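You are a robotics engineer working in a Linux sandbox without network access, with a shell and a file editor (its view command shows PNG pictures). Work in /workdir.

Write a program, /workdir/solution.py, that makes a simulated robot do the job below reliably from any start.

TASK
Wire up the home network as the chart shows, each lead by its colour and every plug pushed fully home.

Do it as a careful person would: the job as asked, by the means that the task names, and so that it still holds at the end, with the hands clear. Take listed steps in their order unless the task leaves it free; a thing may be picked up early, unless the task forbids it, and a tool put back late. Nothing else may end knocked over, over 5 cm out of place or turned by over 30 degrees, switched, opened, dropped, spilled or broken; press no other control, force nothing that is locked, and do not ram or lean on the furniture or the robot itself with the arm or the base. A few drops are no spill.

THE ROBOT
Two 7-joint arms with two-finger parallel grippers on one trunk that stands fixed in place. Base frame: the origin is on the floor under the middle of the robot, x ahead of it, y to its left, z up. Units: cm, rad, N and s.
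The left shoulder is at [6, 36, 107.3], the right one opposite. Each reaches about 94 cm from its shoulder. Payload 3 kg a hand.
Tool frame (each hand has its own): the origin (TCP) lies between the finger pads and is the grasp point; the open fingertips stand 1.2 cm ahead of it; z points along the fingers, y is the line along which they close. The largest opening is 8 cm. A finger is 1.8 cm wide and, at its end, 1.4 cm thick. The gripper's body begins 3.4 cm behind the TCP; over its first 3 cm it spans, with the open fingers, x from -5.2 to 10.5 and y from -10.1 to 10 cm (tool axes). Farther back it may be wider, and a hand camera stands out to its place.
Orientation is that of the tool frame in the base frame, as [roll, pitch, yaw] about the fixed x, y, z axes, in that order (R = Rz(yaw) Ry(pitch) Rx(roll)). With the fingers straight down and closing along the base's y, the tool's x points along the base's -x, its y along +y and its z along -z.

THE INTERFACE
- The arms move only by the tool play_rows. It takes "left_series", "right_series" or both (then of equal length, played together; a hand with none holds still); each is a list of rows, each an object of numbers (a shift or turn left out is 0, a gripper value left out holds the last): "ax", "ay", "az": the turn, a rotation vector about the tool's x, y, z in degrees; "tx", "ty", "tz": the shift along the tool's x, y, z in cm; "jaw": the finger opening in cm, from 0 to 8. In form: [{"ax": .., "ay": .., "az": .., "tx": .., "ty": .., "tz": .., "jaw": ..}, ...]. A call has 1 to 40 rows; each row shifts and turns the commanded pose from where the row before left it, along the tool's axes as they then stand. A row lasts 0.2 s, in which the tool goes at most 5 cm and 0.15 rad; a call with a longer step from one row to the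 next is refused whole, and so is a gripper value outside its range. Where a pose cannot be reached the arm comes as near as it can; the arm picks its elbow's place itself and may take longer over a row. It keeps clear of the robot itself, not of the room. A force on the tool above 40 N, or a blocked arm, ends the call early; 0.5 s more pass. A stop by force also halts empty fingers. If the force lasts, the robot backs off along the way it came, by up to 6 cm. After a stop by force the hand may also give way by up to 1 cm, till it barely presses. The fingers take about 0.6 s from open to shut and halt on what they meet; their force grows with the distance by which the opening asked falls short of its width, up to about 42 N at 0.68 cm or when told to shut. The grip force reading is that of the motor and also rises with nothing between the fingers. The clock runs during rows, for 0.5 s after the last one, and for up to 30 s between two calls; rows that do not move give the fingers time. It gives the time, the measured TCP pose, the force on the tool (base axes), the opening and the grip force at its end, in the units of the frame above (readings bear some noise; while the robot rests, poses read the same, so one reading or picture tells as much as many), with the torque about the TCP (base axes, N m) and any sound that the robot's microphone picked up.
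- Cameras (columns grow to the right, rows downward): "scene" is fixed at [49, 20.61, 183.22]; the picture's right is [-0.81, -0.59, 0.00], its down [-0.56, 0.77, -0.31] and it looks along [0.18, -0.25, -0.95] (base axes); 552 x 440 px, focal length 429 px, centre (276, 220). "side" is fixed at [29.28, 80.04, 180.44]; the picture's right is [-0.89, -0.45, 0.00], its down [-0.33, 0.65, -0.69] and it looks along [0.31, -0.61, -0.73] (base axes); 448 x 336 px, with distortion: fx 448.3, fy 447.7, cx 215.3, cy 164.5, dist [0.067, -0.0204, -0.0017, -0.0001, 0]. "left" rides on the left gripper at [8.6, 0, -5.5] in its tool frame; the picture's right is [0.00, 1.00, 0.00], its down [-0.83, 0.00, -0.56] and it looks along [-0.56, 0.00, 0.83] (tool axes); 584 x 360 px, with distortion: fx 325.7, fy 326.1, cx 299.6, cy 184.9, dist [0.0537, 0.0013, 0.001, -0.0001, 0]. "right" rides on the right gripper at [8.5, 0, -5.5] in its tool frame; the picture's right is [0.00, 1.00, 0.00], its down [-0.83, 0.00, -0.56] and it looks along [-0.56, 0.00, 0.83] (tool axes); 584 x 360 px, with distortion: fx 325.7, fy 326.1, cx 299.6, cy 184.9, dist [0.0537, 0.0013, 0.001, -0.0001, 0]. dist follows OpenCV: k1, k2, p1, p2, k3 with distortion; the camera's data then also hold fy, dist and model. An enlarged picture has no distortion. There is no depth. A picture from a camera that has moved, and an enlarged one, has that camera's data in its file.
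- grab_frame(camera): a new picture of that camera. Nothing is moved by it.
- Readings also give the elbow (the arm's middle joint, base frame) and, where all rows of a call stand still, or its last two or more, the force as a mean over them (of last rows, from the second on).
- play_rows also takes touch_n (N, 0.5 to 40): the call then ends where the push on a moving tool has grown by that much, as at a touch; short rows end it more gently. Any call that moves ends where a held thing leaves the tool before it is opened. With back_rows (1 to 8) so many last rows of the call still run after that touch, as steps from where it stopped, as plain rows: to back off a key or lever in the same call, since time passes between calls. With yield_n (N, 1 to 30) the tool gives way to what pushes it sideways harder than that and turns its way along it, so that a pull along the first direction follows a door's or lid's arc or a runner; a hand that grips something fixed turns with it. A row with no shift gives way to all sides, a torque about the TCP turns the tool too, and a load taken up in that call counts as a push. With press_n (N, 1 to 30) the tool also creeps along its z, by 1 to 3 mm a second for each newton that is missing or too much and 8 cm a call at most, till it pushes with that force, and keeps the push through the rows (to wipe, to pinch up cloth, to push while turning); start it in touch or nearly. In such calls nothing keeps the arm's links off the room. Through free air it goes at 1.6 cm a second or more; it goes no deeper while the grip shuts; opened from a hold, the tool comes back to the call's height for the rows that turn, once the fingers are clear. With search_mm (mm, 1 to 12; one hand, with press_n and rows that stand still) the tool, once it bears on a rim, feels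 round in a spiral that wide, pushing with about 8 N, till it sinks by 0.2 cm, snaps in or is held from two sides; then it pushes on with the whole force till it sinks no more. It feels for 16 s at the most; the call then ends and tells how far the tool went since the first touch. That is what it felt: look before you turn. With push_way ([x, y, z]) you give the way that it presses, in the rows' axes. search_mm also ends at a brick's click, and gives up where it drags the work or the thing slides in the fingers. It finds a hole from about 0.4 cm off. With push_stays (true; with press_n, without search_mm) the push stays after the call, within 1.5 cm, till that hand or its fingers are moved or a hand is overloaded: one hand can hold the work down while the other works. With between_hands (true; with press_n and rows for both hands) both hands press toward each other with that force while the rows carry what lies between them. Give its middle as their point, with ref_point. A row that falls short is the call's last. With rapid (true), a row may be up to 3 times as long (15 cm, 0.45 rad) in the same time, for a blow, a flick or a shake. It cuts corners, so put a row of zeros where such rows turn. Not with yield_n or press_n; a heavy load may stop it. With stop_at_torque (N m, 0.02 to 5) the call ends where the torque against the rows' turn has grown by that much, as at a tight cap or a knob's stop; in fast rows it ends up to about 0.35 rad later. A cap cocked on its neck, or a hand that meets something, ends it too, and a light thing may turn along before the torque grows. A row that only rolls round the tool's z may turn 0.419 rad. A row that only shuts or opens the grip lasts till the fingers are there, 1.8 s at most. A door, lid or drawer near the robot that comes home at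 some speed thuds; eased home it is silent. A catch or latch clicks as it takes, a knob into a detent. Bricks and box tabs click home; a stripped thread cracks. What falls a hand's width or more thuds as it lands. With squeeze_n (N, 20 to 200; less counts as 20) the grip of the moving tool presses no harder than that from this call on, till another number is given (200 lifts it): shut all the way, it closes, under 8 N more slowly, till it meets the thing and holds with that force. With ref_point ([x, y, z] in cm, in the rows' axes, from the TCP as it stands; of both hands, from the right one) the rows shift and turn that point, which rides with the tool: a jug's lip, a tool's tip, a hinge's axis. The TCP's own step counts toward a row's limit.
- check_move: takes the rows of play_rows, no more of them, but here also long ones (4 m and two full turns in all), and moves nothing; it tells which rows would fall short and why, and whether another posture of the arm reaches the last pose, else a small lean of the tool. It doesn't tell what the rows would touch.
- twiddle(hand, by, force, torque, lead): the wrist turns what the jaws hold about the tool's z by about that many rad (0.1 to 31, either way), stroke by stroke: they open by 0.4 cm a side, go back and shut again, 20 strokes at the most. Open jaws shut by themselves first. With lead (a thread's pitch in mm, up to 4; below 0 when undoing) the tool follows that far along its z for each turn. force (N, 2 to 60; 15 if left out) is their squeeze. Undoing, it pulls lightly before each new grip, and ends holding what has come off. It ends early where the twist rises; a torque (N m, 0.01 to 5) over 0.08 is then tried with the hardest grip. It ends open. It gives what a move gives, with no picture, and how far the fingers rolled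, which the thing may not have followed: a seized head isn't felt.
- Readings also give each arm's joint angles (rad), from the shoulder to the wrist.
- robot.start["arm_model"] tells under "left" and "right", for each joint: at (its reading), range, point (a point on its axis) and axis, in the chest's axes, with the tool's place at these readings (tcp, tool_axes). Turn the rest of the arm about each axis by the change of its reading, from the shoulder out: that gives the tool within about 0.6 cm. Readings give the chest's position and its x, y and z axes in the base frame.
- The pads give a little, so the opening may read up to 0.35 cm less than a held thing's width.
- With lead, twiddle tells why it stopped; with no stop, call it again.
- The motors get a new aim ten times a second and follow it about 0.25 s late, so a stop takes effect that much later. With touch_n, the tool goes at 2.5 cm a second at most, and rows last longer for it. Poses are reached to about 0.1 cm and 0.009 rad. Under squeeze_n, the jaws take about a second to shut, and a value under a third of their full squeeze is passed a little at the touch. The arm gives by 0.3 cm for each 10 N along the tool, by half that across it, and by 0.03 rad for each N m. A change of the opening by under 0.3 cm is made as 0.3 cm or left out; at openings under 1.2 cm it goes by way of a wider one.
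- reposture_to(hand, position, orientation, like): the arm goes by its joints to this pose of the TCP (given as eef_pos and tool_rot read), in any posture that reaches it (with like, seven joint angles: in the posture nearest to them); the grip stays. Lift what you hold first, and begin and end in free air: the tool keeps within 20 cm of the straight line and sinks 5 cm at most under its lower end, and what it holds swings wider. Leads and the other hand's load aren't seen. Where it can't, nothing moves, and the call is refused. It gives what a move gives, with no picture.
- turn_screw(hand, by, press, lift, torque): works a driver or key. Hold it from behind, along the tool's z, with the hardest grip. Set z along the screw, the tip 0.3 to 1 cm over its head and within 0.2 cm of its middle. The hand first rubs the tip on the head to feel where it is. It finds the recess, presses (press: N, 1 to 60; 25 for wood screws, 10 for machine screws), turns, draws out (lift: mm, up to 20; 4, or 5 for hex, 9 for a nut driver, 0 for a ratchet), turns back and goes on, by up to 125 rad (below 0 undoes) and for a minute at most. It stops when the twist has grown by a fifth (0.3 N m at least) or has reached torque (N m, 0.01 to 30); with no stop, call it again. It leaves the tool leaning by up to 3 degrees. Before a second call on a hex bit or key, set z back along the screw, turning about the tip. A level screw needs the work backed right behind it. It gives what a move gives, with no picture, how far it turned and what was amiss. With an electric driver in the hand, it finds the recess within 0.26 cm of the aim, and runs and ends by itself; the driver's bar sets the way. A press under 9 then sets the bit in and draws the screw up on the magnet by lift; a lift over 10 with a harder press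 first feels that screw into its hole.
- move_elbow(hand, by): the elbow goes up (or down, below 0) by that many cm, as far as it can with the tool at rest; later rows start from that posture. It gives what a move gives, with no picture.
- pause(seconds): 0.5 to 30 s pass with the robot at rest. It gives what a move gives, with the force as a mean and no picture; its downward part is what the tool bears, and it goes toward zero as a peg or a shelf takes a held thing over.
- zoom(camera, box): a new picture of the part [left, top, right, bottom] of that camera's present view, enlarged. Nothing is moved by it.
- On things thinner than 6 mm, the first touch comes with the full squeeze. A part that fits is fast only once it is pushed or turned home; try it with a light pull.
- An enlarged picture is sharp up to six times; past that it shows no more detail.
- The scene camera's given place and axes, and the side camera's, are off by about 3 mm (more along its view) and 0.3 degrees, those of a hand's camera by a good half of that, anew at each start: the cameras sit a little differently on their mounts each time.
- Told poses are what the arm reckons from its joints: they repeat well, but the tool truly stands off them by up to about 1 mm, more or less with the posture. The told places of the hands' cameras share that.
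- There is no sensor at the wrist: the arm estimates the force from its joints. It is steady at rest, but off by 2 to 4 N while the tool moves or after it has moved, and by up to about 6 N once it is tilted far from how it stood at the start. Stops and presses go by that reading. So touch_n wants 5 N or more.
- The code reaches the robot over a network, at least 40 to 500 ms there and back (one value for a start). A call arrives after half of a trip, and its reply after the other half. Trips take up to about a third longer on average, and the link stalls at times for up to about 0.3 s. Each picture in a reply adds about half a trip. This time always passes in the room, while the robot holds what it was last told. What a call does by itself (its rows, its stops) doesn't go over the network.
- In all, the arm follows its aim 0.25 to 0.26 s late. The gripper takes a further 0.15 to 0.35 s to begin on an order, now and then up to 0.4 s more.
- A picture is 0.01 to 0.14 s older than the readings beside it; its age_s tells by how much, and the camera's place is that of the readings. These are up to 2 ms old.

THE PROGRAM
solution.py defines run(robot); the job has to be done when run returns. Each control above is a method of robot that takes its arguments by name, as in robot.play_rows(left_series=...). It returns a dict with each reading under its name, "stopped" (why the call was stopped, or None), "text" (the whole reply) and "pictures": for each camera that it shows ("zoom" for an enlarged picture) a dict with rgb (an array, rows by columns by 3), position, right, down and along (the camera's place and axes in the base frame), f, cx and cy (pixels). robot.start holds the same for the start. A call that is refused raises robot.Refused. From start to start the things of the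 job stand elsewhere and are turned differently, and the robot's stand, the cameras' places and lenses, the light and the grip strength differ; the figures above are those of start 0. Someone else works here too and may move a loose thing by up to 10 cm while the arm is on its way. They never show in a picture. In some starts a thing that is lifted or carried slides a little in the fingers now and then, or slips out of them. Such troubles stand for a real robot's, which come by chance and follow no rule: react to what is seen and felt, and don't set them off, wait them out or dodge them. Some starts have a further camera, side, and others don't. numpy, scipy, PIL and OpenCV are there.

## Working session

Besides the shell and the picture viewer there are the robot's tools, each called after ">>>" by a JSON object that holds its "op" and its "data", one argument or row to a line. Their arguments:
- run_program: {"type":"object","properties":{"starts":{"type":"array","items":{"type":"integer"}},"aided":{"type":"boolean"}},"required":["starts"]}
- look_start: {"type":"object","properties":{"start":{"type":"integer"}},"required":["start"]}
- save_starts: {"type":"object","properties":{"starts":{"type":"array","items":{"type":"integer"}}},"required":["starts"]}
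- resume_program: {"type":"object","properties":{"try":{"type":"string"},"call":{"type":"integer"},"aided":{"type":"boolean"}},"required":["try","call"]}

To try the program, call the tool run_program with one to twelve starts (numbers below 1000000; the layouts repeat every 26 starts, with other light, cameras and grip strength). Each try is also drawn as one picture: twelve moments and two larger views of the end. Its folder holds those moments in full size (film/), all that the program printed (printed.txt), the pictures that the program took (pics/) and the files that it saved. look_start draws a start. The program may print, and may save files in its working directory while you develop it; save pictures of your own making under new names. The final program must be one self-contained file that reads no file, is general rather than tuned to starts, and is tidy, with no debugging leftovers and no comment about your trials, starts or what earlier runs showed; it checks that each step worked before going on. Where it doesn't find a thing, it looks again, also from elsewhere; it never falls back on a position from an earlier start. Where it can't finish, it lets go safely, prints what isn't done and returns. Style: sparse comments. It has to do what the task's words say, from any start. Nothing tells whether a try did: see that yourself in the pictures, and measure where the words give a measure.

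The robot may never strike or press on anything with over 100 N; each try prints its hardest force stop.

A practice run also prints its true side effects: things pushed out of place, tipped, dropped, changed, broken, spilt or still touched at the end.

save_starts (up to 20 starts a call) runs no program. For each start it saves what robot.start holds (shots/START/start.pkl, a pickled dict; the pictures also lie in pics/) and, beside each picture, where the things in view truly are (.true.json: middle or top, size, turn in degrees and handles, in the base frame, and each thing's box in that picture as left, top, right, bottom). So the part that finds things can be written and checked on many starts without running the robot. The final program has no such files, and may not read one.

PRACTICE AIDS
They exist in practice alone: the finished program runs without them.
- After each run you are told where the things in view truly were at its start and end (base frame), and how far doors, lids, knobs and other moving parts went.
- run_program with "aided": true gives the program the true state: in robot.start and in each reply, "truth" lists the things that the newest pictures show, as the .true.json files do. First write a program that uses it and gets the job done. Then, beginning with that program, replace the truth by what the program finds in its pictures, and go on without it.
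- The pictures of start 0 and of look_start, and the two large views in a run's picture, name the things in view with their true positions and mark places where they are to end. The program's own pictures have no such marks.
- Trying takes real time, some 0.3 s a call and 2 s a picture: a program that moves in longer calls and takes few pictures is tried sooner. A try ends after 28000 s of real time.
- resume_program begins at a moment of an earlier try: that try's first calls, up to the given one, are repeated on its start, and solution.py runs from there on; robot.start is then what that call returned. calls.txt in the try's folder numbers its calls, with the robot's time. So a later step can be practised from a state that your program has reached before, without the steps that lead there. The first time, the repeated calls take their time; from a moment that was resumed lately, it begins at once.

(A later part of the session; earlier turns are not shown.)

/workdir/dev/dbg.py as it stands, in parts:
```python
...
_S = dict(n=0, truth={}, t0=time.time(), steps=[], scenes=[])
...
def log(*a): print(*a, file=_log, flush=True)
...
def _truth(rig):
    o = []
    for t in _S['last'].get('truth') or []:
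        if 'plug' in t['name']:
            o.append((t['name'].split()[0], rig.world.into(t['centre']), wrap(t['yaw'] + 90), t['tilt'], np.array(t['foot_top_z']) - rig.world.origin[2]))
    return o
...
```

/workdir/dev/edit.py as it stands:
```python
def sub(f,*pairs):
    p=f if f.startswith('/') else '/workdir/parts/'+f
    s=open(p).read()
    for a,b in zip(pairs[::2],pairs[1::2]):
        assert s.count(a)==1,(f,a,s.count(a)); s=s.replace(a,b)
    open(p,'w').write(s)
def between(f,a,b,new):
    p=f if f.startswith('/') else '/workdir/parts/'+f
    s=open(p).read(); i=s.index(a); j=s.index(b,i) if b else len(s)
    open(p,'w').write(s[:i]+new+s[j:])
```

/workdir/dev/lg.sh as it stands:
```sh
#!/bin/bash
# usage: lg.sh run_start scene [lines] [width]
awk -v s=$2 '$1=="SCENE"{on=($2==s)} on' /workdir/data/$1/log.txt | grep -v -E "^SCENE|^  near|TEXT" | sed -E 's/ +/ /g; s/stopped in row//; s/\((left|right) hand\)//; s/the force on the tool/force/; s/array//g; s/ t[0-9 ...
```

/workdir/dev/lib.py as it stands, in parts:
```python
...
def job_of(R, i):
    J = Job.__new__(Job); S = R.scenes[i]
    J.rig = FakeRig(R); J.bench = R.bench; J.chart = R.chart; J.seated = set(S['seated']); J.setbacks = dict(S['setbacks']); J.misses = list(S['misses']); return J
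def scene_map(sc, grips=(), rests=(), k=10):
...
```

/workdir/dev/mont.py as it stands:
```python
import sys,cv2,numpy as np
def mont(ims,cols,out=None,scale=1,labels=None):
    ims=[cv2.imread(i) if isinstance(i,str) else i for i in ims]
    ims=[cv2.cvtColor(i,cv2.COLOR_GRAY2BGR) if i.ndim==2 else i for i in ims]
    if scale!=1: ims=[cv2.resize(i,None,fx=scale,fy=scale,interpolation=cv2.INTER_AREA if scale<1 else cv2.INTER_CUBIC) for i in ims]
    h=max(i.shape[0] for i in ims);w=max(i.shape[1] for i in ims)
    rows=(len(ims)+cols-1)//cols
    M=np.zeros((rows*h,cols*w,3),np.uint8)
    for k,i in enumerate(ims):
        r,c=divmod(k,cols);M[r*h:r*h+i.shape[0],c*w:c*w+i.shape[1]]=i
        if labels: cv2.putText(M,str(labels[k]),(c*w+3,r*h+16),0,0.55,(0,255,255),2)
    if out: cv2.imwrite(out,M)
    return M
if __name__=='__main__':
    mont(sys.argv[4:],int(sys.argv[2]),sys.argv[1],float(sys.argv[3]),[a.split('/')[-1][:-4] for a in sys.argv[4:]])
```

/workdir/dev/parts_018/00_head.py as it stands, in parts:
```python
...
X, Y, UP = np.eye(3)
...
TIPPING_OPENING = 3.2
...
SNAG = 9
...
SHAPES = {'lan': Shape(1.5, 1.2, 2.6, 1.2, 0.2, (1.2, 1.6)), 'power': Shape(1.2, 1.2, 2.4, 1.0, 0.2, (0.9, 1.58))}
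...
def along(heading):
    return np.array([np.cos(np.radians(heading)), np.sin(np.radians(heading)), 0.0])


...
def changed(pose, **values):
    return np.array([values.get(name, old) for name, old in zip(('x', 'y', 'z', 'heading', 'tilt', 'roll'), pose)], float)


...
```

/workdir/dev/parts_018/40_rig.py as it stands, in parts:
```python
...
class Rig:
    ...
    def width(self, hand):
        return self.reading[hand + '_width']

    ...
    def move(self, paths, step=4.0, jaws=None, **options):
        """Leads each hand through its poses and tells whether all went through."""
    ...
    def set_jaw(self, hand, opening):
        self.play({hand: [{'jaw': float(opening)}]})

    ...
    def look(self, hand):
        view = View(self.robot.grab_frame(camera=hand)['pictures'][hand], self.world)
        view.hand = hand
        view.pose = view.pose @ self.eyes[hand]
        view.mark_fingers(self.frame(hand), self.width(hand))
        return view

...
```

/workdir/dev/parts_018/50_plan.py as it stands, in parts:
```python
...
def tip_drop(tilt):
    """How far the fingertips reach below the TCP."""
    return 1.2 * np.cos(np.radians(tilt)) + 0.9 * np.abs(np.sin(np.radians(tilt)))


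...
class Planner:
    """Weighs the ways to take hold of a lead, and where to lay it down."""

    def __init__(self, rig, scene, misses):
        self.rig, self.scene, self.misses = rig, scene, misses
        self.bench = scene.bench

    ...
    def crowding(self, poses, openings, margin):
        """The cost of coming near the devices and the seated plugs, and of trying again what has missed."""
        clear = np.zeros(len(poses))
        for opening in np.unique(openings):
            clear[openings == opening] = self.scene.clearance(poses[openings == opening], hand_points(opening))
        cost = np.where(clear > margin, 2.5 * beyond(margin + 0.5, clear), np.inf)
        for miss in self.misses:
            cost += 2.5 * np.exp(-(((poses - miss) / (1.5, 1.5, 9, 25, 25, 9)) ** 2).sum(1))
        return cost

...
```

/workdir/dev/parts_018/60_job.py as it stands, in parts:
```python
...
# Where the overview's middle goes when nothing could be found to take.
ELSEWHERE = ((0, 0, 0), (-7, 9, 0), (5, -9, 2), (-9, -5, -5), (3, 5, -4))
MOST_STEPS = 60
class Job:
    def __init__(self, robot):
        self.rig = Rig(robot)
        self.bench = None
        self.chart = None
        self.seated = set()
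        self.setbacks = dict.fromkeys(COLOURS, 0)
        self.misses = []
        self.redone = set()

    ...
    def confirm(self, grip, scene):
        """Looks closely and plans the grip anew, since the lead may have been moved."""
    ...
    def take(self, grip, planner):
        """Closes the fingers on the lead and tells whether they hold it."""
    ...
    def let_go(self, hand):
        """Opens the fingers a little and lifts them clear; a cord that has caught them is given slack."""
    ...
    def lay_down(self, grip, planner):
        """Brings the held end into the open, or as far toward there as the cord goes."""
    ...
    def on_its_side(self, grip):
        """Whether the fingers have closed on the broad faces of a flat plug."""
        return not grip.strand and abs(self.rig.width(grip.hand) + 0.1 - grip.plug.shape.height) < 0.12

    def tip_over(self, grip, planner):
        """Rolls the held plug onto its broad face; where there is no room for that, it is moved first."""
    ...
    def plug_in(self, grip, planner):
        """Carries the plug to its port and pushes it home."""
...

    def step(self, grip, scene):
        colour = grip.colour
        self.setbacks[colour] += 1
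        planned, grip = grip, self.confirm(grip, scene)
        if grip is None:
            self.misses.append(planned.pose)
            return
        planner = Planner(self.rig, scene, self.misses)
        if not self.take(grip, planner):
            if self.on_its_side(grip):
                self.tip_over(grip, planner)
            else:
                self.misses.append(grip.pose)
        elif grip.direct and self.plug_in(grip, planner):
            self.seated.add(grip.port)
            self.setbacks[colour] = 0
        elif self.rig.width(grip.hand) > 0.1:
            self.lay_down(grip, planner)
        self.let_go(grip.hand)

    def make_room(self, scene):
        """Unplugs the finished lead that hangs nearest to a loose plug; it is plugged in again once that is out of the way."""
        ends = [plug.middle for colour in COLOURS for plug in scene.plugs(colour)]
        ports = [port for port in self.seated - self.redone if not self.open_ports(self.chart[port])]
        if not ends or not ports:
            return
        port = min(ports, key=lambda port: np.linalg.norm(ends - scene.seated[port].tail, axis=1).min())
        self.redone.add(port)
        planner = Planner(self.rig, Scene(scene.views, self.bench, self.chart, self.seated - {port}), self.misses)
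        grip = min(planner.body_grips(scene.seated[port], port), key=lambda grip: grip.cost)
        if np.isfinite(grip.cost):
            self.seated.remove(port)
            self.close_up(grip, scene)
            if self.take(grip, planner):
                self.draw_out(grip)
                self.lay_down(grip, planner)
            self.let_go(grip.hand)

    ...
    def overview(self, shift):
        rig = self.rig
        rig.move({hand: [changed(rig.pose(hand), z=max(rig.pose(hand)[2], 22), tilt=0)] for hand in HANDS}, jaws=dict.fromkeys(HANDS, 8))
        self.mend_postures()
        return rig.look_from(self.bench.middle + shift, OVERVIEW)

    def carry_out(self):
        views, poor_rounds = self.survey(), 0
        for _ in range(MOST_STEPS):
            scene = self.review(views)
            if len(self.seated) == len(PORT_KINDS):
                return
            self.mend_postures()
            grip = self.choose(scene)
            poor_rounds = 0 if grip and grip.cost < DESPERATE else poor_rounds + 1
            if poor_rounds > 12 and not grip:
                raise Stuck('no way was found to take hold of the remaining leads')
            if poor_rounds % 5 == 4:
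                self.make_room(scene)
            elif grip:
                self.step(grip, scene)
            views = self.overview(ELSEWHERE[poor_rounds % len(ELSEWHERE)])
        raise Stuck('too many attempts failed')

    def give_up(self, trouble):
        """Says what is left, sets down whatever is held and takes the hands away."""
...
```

View /workdir/v/a.png

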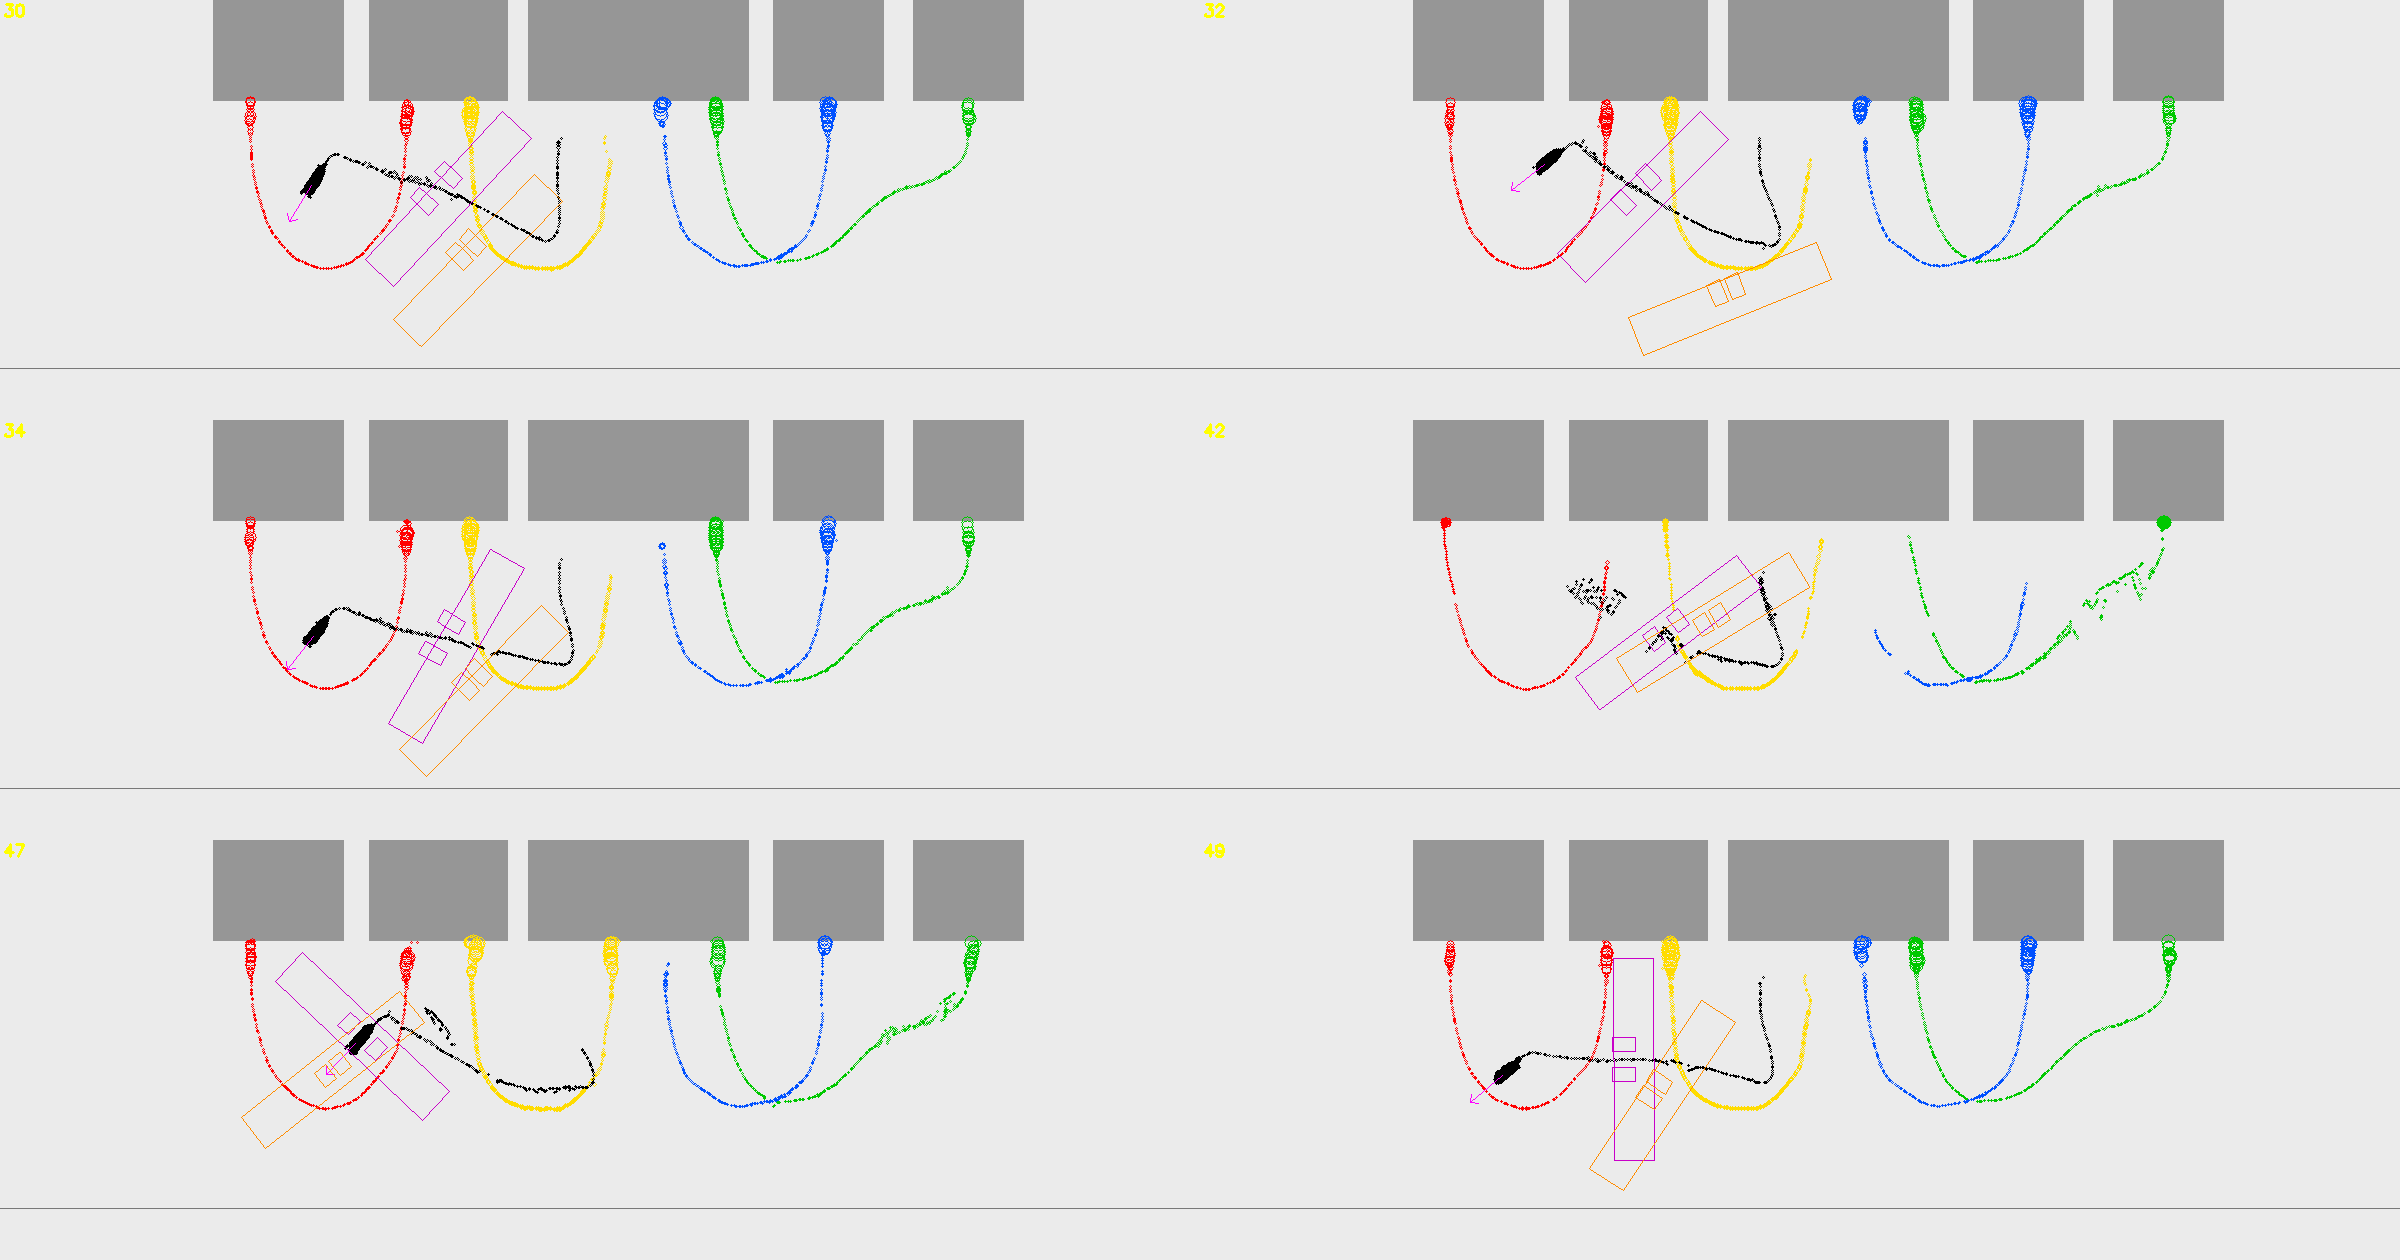

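```bash
cd /workdir; grep -E "^SCENE (2[68]|3[0-9]|4[0-9])|^  near (29|3[0-9]|4[0-9])" data/019_start65/log.txt | cut -c1-200; bash dev/lg.sh 019_start65 28 24 140;  bash dev/lg.sh 019_start65 30 24 140 | tail -12
```

```text
SCENE 26 #377 r927 [0, 1, 2, 4, 6, 7, 9] yel(-11,-11,1.4 h68 p-7 m0.04 ERR 0.0,0.2,-0.0,-86,-11) yel(-22,-48,0.8 h-110 p1 m0.07 ERR -0.1,-0.0,-0.3,89,-4) blu(-14,-64,0.7 h-66 p-2 m0.03) 
SCENE 28 #405 r982 [0, 1, 2, 4, 6, 7, 8, 9] yel(-11,-11,1.4 h69 p-7 m0.04 ERR 0.0,0.2,-0.1,-85,-11) yel(-22,-48,0.8 h-110 p1 m0.07 ERR -0.1,-0.1,-0.3,89,-4) 
  near 29 #416 r990 [0, 1, 2, 4, 6, 7, 8, 9] yel(-22,-48,0.9 h-110 p-1 m0.04 ERR -0.1,0.2,-0.1,89,-4) 
SCENE 30 #433 r1027 [0, 1, 2, 4, 6, 7, 8, 9] yel(-11,-11,1.2 h71 p-4 m0.04 ERR 0.0,0.2,-0.1,-87,-13) yel(-21,-48,0.8 h-110 p-1 m0.07 ERR -0.1,-0.1,-0.3,88,-6) 
  near 31 #444 r1033 [0, 1, 2, 4, 6, 7, 8, 9] yel(-21,-48,1.0 h-109 p-2 m0.04 ERR -0.1,0.1,-0.1,89,-5) 
SCENE 32 #459 r1063 [0, 1, 2, 4, 6, 7, 8, 9] yel(-11,-11,1.3 h70 p-3 m0.04 ERR 0.1,0.2,-0.0,-85,-14) yel(-21,-48,0.8 h-106 p-2 m0.06 ERR -0.0,-0.0,-0.2,88,-4) 
  near 33 #470 r1070 [0, 1, 2, 4, 6, 7, 8, 9] yel(-21,-49,0.9 h-106 p0 m0.04 ERR -0.1,0.1,-0.1,88,-6) 
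SCENE 34 #487 r1105 [0, 1, 2, 4, 6, 7, 8, 9] yel(-11,-11,1.4 h70 p-6 m0.04 ERR 0.0,0.2,-0.0,-85,-11) yel(-21,-48,0.8 h-106 p-4 m0.06 ERR 0.0,-0.2,-0.3,89,-3) 
  near 35 #498 r1113 [0, 1, 2, 4, 6, 7, 8, 9] yel(-21,-49,0.9 h-106 p-1 m0.04 ERR -0.0,0.2,-0.1,89,-6) 
SCENE 36 #515 r1148 [0, 1, 2, 4, 6, 7, 8, 9] yel(-11,-11,1.4 h70 p-4 m0.04 ERR 0.1,0.2,0.1,-84,-13) yel(-20,-49,0.8 h-104 p1 m0.06 ERR -0.0,-0.1,-0.2,88,-5) 
  near 37 #526 r1155 [0, 1, 2, 4, 6, 7, 8, 9] yel(-20,-49,0.9 h-103 p-1 m0.04 ERR -0.1,0.2,-0.2,89,-5) 
SCENE 38 #543 r1194 [0, 1, 2, 4, 6, 7, 8, 9] yel(-11,-11,1.3 h72 p-2 m0.04 ERR 0.0,0.2,-0.0,-83,-15) yel(-20,-49,0.8 h-105 p-1 m0.06 ERR 0.0,0.0,-0.2,88,-6) 
  near 39 #554 r1201 [0, 1, 2, 4, 6, 7, 8, 9] yel(-20,-49,1.0 h-103 p-3 m0.04 ERR -0.0,0.2,-0.1,90,-4) 
SCENE 40 #569 r1237 [0, 1, 2, 4, 6, 7, 8, 9] yel(-21,-48,0.7 h-96 p3 m0.05 ERR 0.2,0.1,-0.1,179,3) yel(-11,-11,1.0 h67 p-1 m0.06 ERR 0.1,0.1,-0.4,-167,-13) 
  near 41 #580 r1244 [0, 1, 2, 4, 6, 7, 8, 9] yel(-21,-49,0.5 h-94 p-1 m0.02 ERR -0.1,-0.0,-0.2,-179,1) 
SCENE 42 #598 r1315 [0, 1, 2, 4, 5, 6, 7, 8, 9] yel(-9,-8,0.7 h49 p-2 m0.05 ERR 0.1,0.0,-0.2,-178,-3) 
  near 43 #608 r1321 [0, 1, 2, 4, 5, 6, 7, 8, 9] yel(-9,-8,0.7 h47 p-8 m0.03 ERR 0.2,0.1,-0.2,-180,3) 
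SCENE 44 #620 r1347 [0, 1, 2, 4, 5, 6, 7, 8, 9] yel(-9,-8,0.6 h46 p1 m0.06 ERR 0.2,0.0,-0.2,-177,-5) 
  near 45 #630 r1353 [0, 1, 2, 4, 5, 6, 7, 8, 9] yel(-9,-8,0.7 h44 p-4 m0.03 ERR 0.2,-0.0,-0.2,-179,-2) 
SCENE 46 #648 r1426 [0, 1, 2, 4, 5, 6, 7, 8, 9] yel(-8,-11,1.0 h35 p-15 m0.05 ERR 0.1,0.0,-0.2,-173,2) 
  near 47 #658 r1433 [0, 1, 2, 4, 5, 6, 7, 8, 9] yel(-8,-11,0.8 h22 p3 m0.03 ERR -0.3,-0.1,-0.5,174,-10) 
SCENE 48 #673 r1489 [0, 1, 2, 4, 5, 6, 7, 8, 9] yel(-21,-14,0.6 h60 p0 m0.04 ERR 0.3,-0.0,-0.2,-180,-1) 
  near 49 #683 r1495 [0, 1, 2, 4, 5, 6, 7, 8, 9] yel(-21,-14,0.5 h60 p-1 m0.02 ERR 0.3,-0.0,-0.2,-180,-0) 
 CHOOSE yellow direct port5 left cost2.0 [ -21.2 -47.3 1.6 -110.1 25.5] open3.1 behind0.0 flip0
 #417 l 8 [ -21.14 -47.28 8.63 -110.28 25.78 0.03] w 8.0 F [-1. 0. -0.] q0.2,0.9,0.7
 CONFIRM yellow direct port5 left cost2.0 [ -21.3 -47.5 1.8 -110. 24. ] open3.1 behind0.0 flip0
 #420 l 5 [ -21.36 -47.49 3.94 -109.65 24.01 -0.09] w 3.09 F [-1. 1. -1.] q0.2,1.0,0.6
 #421 l 5 [ -21.29 -47.49 2.1 -110.34 23.72 0.38] w 3.09 F [-1. 1. 2.] {'touch_n': 8} q0.2,1.0,0.6
 #422 l 12 [ -21.22 -47.49 1.63 -110.17 24.01 -0.09] w 3.08 F [-1. -0. 1.] {'touch_n': 6}  9 : force changed q0.2,1.1,0.6
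 #423 l 2 [ -21.34 -47.49 1.74 -109.77 24.41 0.09] w 3.09 F [ 0. -1. -0.] q0.2,1.1,0.6
 #424 l 1 [ -21.31 -47.55 1.76 -109.77 24.41 0.09] w 1.12 F [-1. -0. -0.] q0.2,1.1,0.6
 TAKE False
 #425 l 1 [ -21.3 -47.54 1.76 -109.77 24.41 0.09] w 3.23 F [-1. -0. -0.] q0.2,1.1,0.6
 #426 l 12 [ -23.08 -47.84 2.98 -109.77 -0.11 -0.21] w 3.23 F [0. 1. 1.] {'touch_n': 9} q0.6,0.9,0.3
 #427 l 18 [ -21.22 -48.44 1.91 -109.77 -0.23 0.26] w 3.23 F [-1. 0. -0.] {'touch_n': 18} q0.6,1.0,0.3
 TIPPED
 LETGO
 #428 l 1 [ -21.22 -48.44 1.92 -109.77 -0.23 0.26] w 4.42 F [-1. 0. 0.] q0.6,1.0,0.3
 #429 l 7 [ -20.89 -47.49 11.03 -109.77 -0.23 0.26] w 4.42 F [-0. 1. -3.] {'touch_n': 9} q0.5,0.8,0.3
 #430 l 3 [ -20.91 -47.49 15.04 -109.77 -0. 0.09] w 4.42 F [ 0. 1. -1.] q0.5,0.8,0.4
 #448 l 5 [ -21.19 -47.57 3.95 -108.74 23.32 -0.49] w 3.08 F [-0. 1. 0.] q0.3,1.0,0.5
 #449 l 6 [ -21.17 -47.57 1.87 -109.08 23.61 0.21] w 3.08 F [-0. 1. 0.] {'touch_n': 8} q0.3,1.0,0.5
 #450 l 1 [ -21.17 -47.57 1.87 -109.08 23.61 0.21] w 1.12 F [-0. 1. 0.] q0.3,1.0,0.5
 TAKE False
 #451 l 1 [ -21.17 -47.57 1.87 -109.08 23.61 0.21] w 3.23 F [-0. 1. 0.] q0.3,1.0,0.5
 #452 l 12 [ -20.08 -48.91 3.01 -109.14 -0. 0.21] w 3.23 F [-0. 1. 1.] {'touch_n': 9} q0.6,1.0,0.2
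 #453 l 18 [ -21.76 -48.29 1.87 -109.14 -0.06 -0.21] w 3.23 F [ 1. 0. -0.] {'touch_n': 18} q0.6,1.0,0.2
 TIPPED
 LETGO
 #454 l 1 [ -21.76 -48.28 1.86 -109.14 -0.06 -0.32] w 4.42 F [ 1. 0. -0.] q0.6,1.0,0.2
 #455 l 7 [ -21.5 -47.29 11.05 -109.14 -0.06 -0.32] w 4.42 F [-0. 0. -2.] {'touch_n': 9} q0.6,0.8,0.3
 #456 l 3 [ -21.46 -47.39 14.93 -109.14 -0.06 -0.32] w 4.42 F [-1. 2. -2.] q0.6,0.8,0.3
```

```bash
cd /workdir; cat dev/exp.py; cat dev/x4.py; grep -l "TIPPED" data/*/log.txt | while read f; do echo $f $(grep -c TIPPED $f); done; sed -n 420,428p runs/019_start65/calls.txt | cut -c1-120
```

```text
"""Builds an experiment for resume_program: parts + a Job restored from a logged try + the given file (defines experiment(job))."""
import glob, sys, pickle, json
import numpy as np
run, scene, body = sys.argv[1], int(sys.argv[2]), sys.argv[3]
D = pickle.load(open(f'/workdir/data/{run}/dbg.pkl', 'rb')); c = D['cal']; S = D['scenes'][scene]
L = lambda a: np.asarray(a).tolist()
src = ''.join(open(f).read() for f in sorted(glob.glob('/workdir/parts/*.py')))
src += f'''
def run(robot):
    job = Job.__new__(Job); rig = job.rig = Rig.__new__(Rig)
    rig.robot, rig.reading, rig.clicks, rig.popped_at = robot, robot.start, {len(S['seated'])}, np.zeros(3)
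    rig.world = Frame(*{[L(x) for x in c['row']]})
    rig.eyes = {{h: Frame(*e) for h, e in { {h: [L(x) for x in e] for h, e in c['eyes'].items()} }.items()}}
    rig.shoulders = {{h: np.array(s) for h, s in { {h: L(s) for h, s in c['shoulders'].items()} }.items()}}
    rig.headings = dict.fromkeys(HANDS, 0.0)
    rig.postures = {{'left': [0.562, -0.297, 0.14, 2.313, 0.045, 1.122, 0.675], 'right': [-0.005, -0.403, 0.07, 2.442, 0.03, 1.103, 0.045]}}
    b = job.bench = Bench.__new__(Bench); b.ports = np.array({L(c['places'])}); b.middle = (b.ports[0] + b.ports[-1]) / 2 * Y; b.table = {L(c['table'])}
    b.devices, first = [], 0
    for _, kinds, overhang, height in DEVICES:
        left, right = b.ports[first, 1], b.ports[first + len(kinds) - 1, 1]
        b.devices.append(((0, right - overhang, 0), (DEVICE_DEPTH, left + overhang, height))); first += len(kinds)
    job.chart = {c['chart']}; job.seated = set({sorted(S['seated'])}); job.setbacks = dict.fromkeys(COLOURS, 0); job.misses = []; job.redone = set()
    experiment(job)
'''
src += open(body).read() + '\n' + open('/workdir/dev/dbg.py').read()
open('/workdir/solution.py', 'w').write(src); compile(src, 's', 'exec')
def experiment(job):
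    rig = job.rig
    views = job.overview(ELSEWHERE[0]); scene = job.scene(views)
    for attempt in range(2):
        plug = scene.plugs('black')[0]
        planner = Planner(rig, scene, [])
        headings, tilts, backs = lattice((-40, -20, 0, 20, 40), (10, 20, 30), (0.6, 1.3, 2.0)).reshape(-1, 3).T
        places = plug.point(-backs)
        ways = np.array([along(h) for h in headings]); t = np.radians(tilts)
        at = places + ways * (0.9 * np.cos(t) - 1.2 * np.sin(t) + 0.2)[:, None]
        poses = np.c_[at[:, :2], places[:, 2] + 0.6 + tip_drop(tilts), headings, tilts, np.zeros(len(t))]
        cost = planner.crowding(poses, np.zeros(len(t)), 0.3) + planner.strain('left', poses) + 0.01 * np.abs(headings) + 0.02 * tilts + 0.3 * np.abs(backs - 1.3)
        log(cost.reshape(5, 9)); pose = poses[np.argmin(cost)]; log(pose)
        hand = 'left'
        rig.move({'right': [job.parked('right')], hand: [changed(pose, z=14)]}, jaws={hand: 0})
        rig.move({hand: [changed(pose, z=pose[2] + 1.0)]}, 2.0, touch_n=8)
        rig.move({hand: [changed(pose, z=pose[2] - 1.0)]}, 0.12, touch_n=6)
        rig.look(hand)
        for k in range(2):
            rig.move({hand: [changed(rig.pose(hand), x=rig.pose(hand)[0] - 4)]}, 0.4, press_n=6, push_way=(-rig.frame(hand).axes[2]).tolist())
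            rig.look(hand)
        job.let_go(hand)
        views = job.overview(ELSEWHERE[0]); scene = job.scene(views)
        log(_g(job.choose(scene)))
        if plug.middle[0] < -8: break
data/019_start65/log.txt 6
420 674.8 s play_rows
421 676.4 s play_rows
422 678.9 s play_rows
423 679.9 s play_rows
424 681.2 s play_rows
425 682.5 s play_rows
426 685.8 s play_rows
427 690.1 s play_rows
428 691.1 s play_rows
```

```bash
cd /workdir; cat > dev/x6.py <<'E'
def experiment(job):
    rig = job.rig; hand = 'left'
    rig.headings[hand] = -110
    def tr(tag):
        v = rig.look(hand)
        raw = [t for t in _S['last']['truth'] if 'yellow plug' in t['name']]
        log(tag, rig.pose(hand), np.array(rig.reading[hand + '_contact_force']), [(t[1], round(t[2]), round(t[3]), t[4]) for t in v.truth if t[0] == 'yellow'])
    tr('start')
    pose = rig.pose(hand); shape = SHAPES['lan']
    middle = np.array([-21.58, -48.3, 0.9])
    for deeper, last, side in ((0.12, 76, 90), (0.3, 91, 90)):
        t = [t for t in _truth(rig) if t[0] == 'yellow' and t[1][1] < -40][0]
        middle = t[1] * (1, 1, 1)
        angles = np.radians(np.arange(0, last, 15))
        aside = shape.height / 2 - 0.5 * np.cos(angles) + shape.width * np.sin(angles) - TIPPING_OPENING / 2
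        up = 0.5 * np.sin(angles) + shape.width * np.cos(angles) + tip_drop(0) - deeper
        way = along(pose[3] + side)
        arc = np.c_[middle * (1, 1, 0) + np.outer(aside, way) + np.outer(up, UP), np.tile((pose[3], 0, 0), (len(up), 1))]
        rig.set_jaw(hand, TIPPING_OPENING)
        rig.move({hand: [changed(rig.pose(hand), z=4), changed(arc[0], z=4), changed(arc[0], z=arc[0, 2] + 0.4)]}, 1.0, touch_n=SNAG)
        for a in arc:
            rig.move({hand: [a]}, 0.25, touch_n=2 * SNAG); tr('arc')
        rig.move({hand: [changed(rig.pose(hand), z=6)]}, 1.0); tr('after')
E
python3 dev/exp.py 019_start65 28 dev/x6.py
```

```text
(no output)
```

>>> {"op": "resume_program", "data": {
  "try": "019_start65",
  "call": 424,
  "aided": true
}}

```text
start 65: the program ran to its end; ended at 716 s after 35 calls; force stops 0; side effects: none; picture: runs/020_start65/film.png
truly, at the start (base frame, cm): red lead middle [62.9, 12.1, 74.3]; red plug middle [64.9, 31.0, 74.6], turned 0.0 degrees; red plug middle [63.7, -6.9, 74.6], turned 179.0 degrees; black lead middle [67.4, 16.3, 74.3]; black plug middle [69.9, 35.5, 74.6], turned 9.0 degrees; black plug middle [71.2, -2.8, 74.6], turned -179.0 degrees; yellow lead middle [73.2, 10.0, 74.3]; yellow plug middle [74.3, 29.3, 74.6], turned 2.0 degrees; yellow plug middle [75.5, -9.2, 74.6], turned -178.0 degrees; blue lead middle [59.5, -21.3, 74.3]; blue plug middle [55.7, -2.3, 74.6], turned 17.0 degrees; blue plug middle [67.2, -39.1, 74.6], turned -163.0 degrees; green lead middle [72.4, -28.0, 74.3]; green plug middle [67.5, -9.0, 74.6], turned 1.0 degrees; green plug middle [68.4, -47.5, 74.6], turned -179.0 degrees
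truly, at the end (base frame, cm): red lead middle [66.8, 24.5, 76.2]; red plug middle [76.6, 32.3, 78.2], turned -90.0 degrees; red plug middle [76.6, 16.7, 78.3], turned -90.0 degrees; black lead middle [67.1, 14.1, 76.1]; black plug middle [76.6, 26.7, 78.2], turned -89.0 degrees; black plug middle [76.6, 1.4, 78.2], turned -92.0 degrees; yellow lead middle [61.7, 2.9, 75.3]; yellow plug middle [67.1, 21.6, 75.2], turned 65.0 degrees; yellow plug middle [55.4, -15.8, 74.9], turned 68.0 degrees; blue lead middle [66.7, -17.5, 76.2]; blue plug middle [76.7, -9.1, 78.2], turned -89.0 degrees; blue plug middle [76.8, -25.5, 78.2], turned -90.0 degrees; green lead middle [69.9, -26.2, 76.0]; green plug middle [76.8, -14.3, 78.2], turned -90.0 degrees; green plug middle [76.8, -39.5, 78.2], turned -90.0 degrees
 real 891
```

```bash
cd /workdir; grep -v "^   #" runs/020_start65/log.txt | sed 's/array//g' | cut -c1-220; python3 - <<'E'
import glob,cv2,sys
sys.path.insert(0,'dev')
from mont import mont
fs=sorted(glob.glob('runs/020_start65/pics/*left.png'))[-16:]
mont([cv2.imread(f)[120:360,170:430] for f in fs],8,'/workdir/v/a.png',1)
E
```

```text
start [ -21.3   -47.54    1.77 -109.77   24.41    0.09] [-0.7 -0.4 -0.4] [(([-10.95, -10.54,   1.46]), 154, 72, ([-0.04,  2.86])), (([-21.52, -48.15,   1.06]), 160, 85, ([0.06, 2.06]))]
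arc [ -22.85  -47.63    2.85 -110.06   -0.      0.09] [-0.8  3.6  5.7] [(([-10.95, -10.54,   1.46]), 154, 72, ([-0.04,  2.86])), (([-21.52, -48.25,   0.96]), -110, 90, ([0.16, 1.66]))]
arc [ -22.45  -47.83    2.86 -109.42    0.29    0.32] [-0.1  3.1  7.6] [(([-10.95, -10.54,   1.46]), 154, 72, ([-0.04,  2.86])), (([-21.22, -48.45,   1.06]), -110, 90, ([0.16, 1.96]))]
arc [ -22.04  -47.98    2.78 -109.94    0.23    0.38] [1.8 0.2 8.6] [(([-10.95, -10.54,   1.36]), 152, 73, ([-0.04,  2.86])), (([-21.02, -48.55,   1.06]), -110, 90, ([0.16, 2.06]))]
arc [ -22.09  -47.93    1.84 -109.88   -0.29   -0.84] [-0.3  0.7 -0.7] [(([-10.85, -10.54,   1.36]), 158, 73, ([-0.04,  2.86])), (([-22.12, -48.05,   1.06]), 160, 83, ([-0.04,  2.06]))]
arc [ -21.45  -48.14    2.22 -109.83   -0.11   -0.32] [-0.1  0.3  0.3] [(([-10.85, -10.54,   1.36]), 158, 73, ([-0.04,  2.86])), (([-22.12, -48.05,   1.06]), 160, 83, ([-0.04,  2.06]))]
arc [ -21.23  -48.27    2.   -109.88   -0.29    0.26] [-0.7  1.1 -2. ] [(([-10.85, -10.54,   1.36]), 158, 73, ([-0.04,  2.86])), (([-22.12, -48.05,   1.06]), 160, 83, ([-0.04,  2.06]))]
after [ -21.28  -48.33    5.98 -109.88   -0.29    0.15] [ 0.2  0.  -1.7] [(([-10.85, -10.54,   1.36]), 158, 73, ([-0.04,  2.86])), (([-22.12, -48.05,   1.06]), 160, 83, ([-0.04,  2.06]))]
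arc [ -23.42  -47.53    2.81 -109.48    0.11    0.61] [-0.3  3.4  9.4] [(([-10.85, -10.54,   1.36]), 159, 73, ([-0.04,  2.86])), (([-22.12, -48.15,   0.96]), -111, 90, ([0.16, 1.66]))]
arc [ -23.04  -47.71    2.82 -109.88    0.11    0.32] [-0.1  3.2 14. ] [(([-10.85, -10.54,   1.36]), 158, 73, ([-0.04,  2.86])), (([-21.92, -48.25,   1.06]), -111, 90, ([0.16, 1.96]))]
arc [ -23.04  -47.77    1.63 -109.88    0.11   -0.84] [ 0.2  0.  -0.6] [(([-10.85, -10.64,   1.36]), 155, 73, ([-0.04,  2.86])), (([-23.02, -47.85,   1.06]), 157, 84, ([0.06, 2.06]))]
arc [ -22.4   -47.98    2.31 -109.83   -0.11   -0.32] [-0.7  0.3 -0.9] [(([-10.85, -10.64,   1.36]), 155, 73, ([-0.04,  2.86])), (([-23.02, -47.85,   1.06]), 157, 84, ([0.06, 2.06]))]
arc [ -22.03  -48.04    2.12 -109.83   -0.29    0.09] [-1.   0.4 -0.9] [(([-10.85, -10.64,   1.36]), 155, 73, ([-0.04,  2.86])), (([-22.92, -47.85,   1.06]), 157, 84, ([0.06, 2.06]))]
arc [ -21.82  -48.15    1.72 -109.83    0.4    -0.09] [-1.3 -0.2 -1.4] [(([-10.85, -10.64,   1.36]), 155, 73, ([-0.04,  2.86])), (([-22.72, -47.95,   1.06]), 158, 84, ([0.06, 2.06]))]
arc [ -21.69  -48.28    1.39 -109.37   -0.29    0.09] [ 0.   1.3 -0.2] [(([-10.85, -10.64,   1.36]), 155, 73, ([-0.04,  2.86])), (([-22.52, -48.05,   1.06]), 158, 84, ([0.06, 2.06]))]
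after [ -21.67  -48.25    6.03 -109.37   -0.29    0.21] [-0.7  0.7 -1.7] [(([-10.85, -10.64,   1.36]), 155, 73, ([-0.04,  2.86])), (([-22.52, -48.05,   1.06]), 158, 84, ([0.06, 2.06]))]
```

```bash
cd /workdir; python3 - <<'E'
import sys; sys.path.insert(0,'dev')
from edit import *
between('60_job.py',"    def step(self, grip, scene):","    def make_room",'''    def step(self, grip, scene):
        """Takes one end of a lead and plugs it in, or else leaves it lying better."""
        colour = grip.colour
        self.setbacks[colour] += 1
        planned, grip = grip, self.confirm(grip, scene)
        if grip is None:
            self.tried.append(planned.pose)
            return
        planner = Planner(self.rig, scene, self.tried)
        if not self.take(grip, planner):
            if self.on_its_side(grip):
                self.tip_over(grip, planner)
        elif grip.direct and self.plug_in(grip, planner):
            self.seated.add(grip.port)
            self.setbacks[colour] = 0
        elif self.rig.width(grip.hand) > 0.1:
            self.lay_down(grip, planner)
        self.tried.append(grip.pose)
        self.let_go(grip.hand)

''')
sub('60_job.py',"((0, 0, 0), (-7, 9, 0), (5, -9, 2), (-9, -5, -5), (3, 5, -4))","((0, 0, 0), (-7, 9, 0), (5, -9, 2), (3, 5, -4))",
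"if poor_rounds % 5 == 4:","if poor_rounds > 1 and poor_rounds % len(ELSEWHERE) == 1:")
E
sed -i 's/self\.misses/self.tried/g; s/scene, misses):/scene, tried):/; s/rig, scene, misses$/rig, scene, tried/; s/for miss in self.tried/for old in self.tried/; s/(poses - miss)/(poses - old)/; s/of trying again what has missed/of trying the same thing again/' parts/*.py; grep -n "miss" parts/*.py
sed -i 's/job\.misses/job.tried/g; s/J\.misses/J.tried/g' dev/*.py
cat > dev/x7.py <<'E'
def experiment(job):
    job.survey = lambda: job.overview(ELSEWHERE[0])
    try: job.carry_out()
    except Stuck as t: job.give_up(t)
E
python3 dev/exp.py 019_start51 30 dev/x7.py; grep -B3 "^SCENE 30" data/019_start51/log.txt | cut -c1-100
```

```text
parts/20_ports.py:127:        misses = [np.cross(ray, (view.pose @ eyes[view.hand]).into(row.out(places[index]))) for view, index, ray in sights]
parts/20_ports.py:128:        return np.r_[np.ravel(misses) / 0.08, v[13:] / 0.17, v[:13] / 5]
   #422 t758 l 1 [ -9.01  -6.11   2.85 -14.62  20.28  -0.09] w 2.31 F [-1. -1. -0.]     q0.2,0.7,0.0
   #423 t762 l 7 [-10.01  -5.89  11.   -14.62  20.28  -0.09] w 2.31 F [-2.  0. -1.] {'touch_n': 9}  
   #424 t764 l 4 [-10.03  -5.81  14.97 -14.73  -0.    -0.09] w 2.31 F [ 0.  0. -1.]     q0.1,0.5,0.2
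SCENE 30 #427 r1254 [0, 2, 3, 4, 5, 6, 7, 8, 9] bla(-9,-6,0.6 h149 p0 m0.05) 
```

```bash
cd /workdir; python3 - <<'E'
import sys; sys.path.insert(0,'dev')
from edit import *
sub('60_job.py',"""        self.tried.append(grip.pose)
        self.let_go""","""        if grip.port not in self.seated:
            self.tried.append(grip.pose)
        self.let_go""")
E
python3 dev/exp.py 019_start51 30 dev/x7.py
```

```text
(no output)
```

>>> {"op": "resume_program", "data": {
  "try": "019_start51",
  "call": 424,
  "aided": true
}}

```text
start 51: the program ran to its end; ended at 2653 s after 1072 calls; force stops 2, the hardest at 41 N; side effects: none; picture: runs/021_start51/film.png
truly, at the start (base frame, cm): red lead middle [70.3, 11.1, 74.3]; red plug middle [73.1, 30.0, 74.6], turned -5.0 degrees; red plug middle [70.0, -8.1, 74.6], turned 175.0 degrees; black lead middle [59.7, 0.1, 74.4]; black plug middle [59.0, 19.2, 74.7], turned 14.0 degrees; black plug middle [67.4, -17.5, 74.6], turned -167.0 degrees; yellow lead middle [60.6, 9.7, 74.3]; yellow plug middle [67.4, 27.7, 74.6], turned -13.0 degrees; yellow plug middle [57.1, -9.1, 74.7], turned 160.0 degrees; blue lead middle [62.3, -39.7, 74.3]; blue plug middle [58.3, -20.7, 74.6], turned 18.0 degrees; blue plug middle [70.1, -57.5, 74.6], turned -162.0 degrees; green lead middle [68.0, -46.5, 74.3]; green plug middle [64.9, -27.5, 74.6], turned 13.0 degrees; green plug middle [73.5, -65.1, 74.6], turned -167.0 degrees
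truly, at the end (base frame, cm): red lead middle [66.8, 14.8, 76.0]; red plug middle [76.6, 22.3, 78.2], turned -90.0 degrees; red plug middle [76.5, 6.8, 78.1], turned -91.0 degrees; black lead middle [69.9, 4.8, 77.5]; black plug middle [76.6, 16.7, 78.1], turned 3.0 degrees; black plug middle [76.6, -8.7, 78.2], turned -90.0 degrees; yellow lead middle [66.6, -6.5, 76.1]; yellow plug middle [76.8, 0.3, 78.2], turned -90.0 degrees; yellow plug middle [76.8, -13.9, 78.2], turned -91.0 degrees; blue lead middle [66.7, -27.3, 76.2]; blue plug middle [76.8, -19.1, 78.2], turned -90.0 degrees; blue plug middle [76.8, -35.5, 78.2], turned -90.0 degrees; green lead middle [67.4, -35.2, 76.1]; green plug middle [76.8, -24.3, 78.2], turned -90.0 degrees; green plug middle [76.8, -49.5, 78.2], turned -90.0 degrees
 bla~ bla~ bla~ bla1++!plug bla~ bla~ bla~ Q bla~ bla~ bla~ Q bla~ bla~ bla~ Q ? bla1++!plug bla~ Q bla~ bla~ bla~ bla1++!plug bla~ bla1!take bla1++!plug bla~!take bla~ bla~ bla~ bla~ ? Q bla~ bla1!take bla1!take bla~ bla1!take ? bla~ bla~ bla~!take bla~ bla~ bla1 real 4228
```

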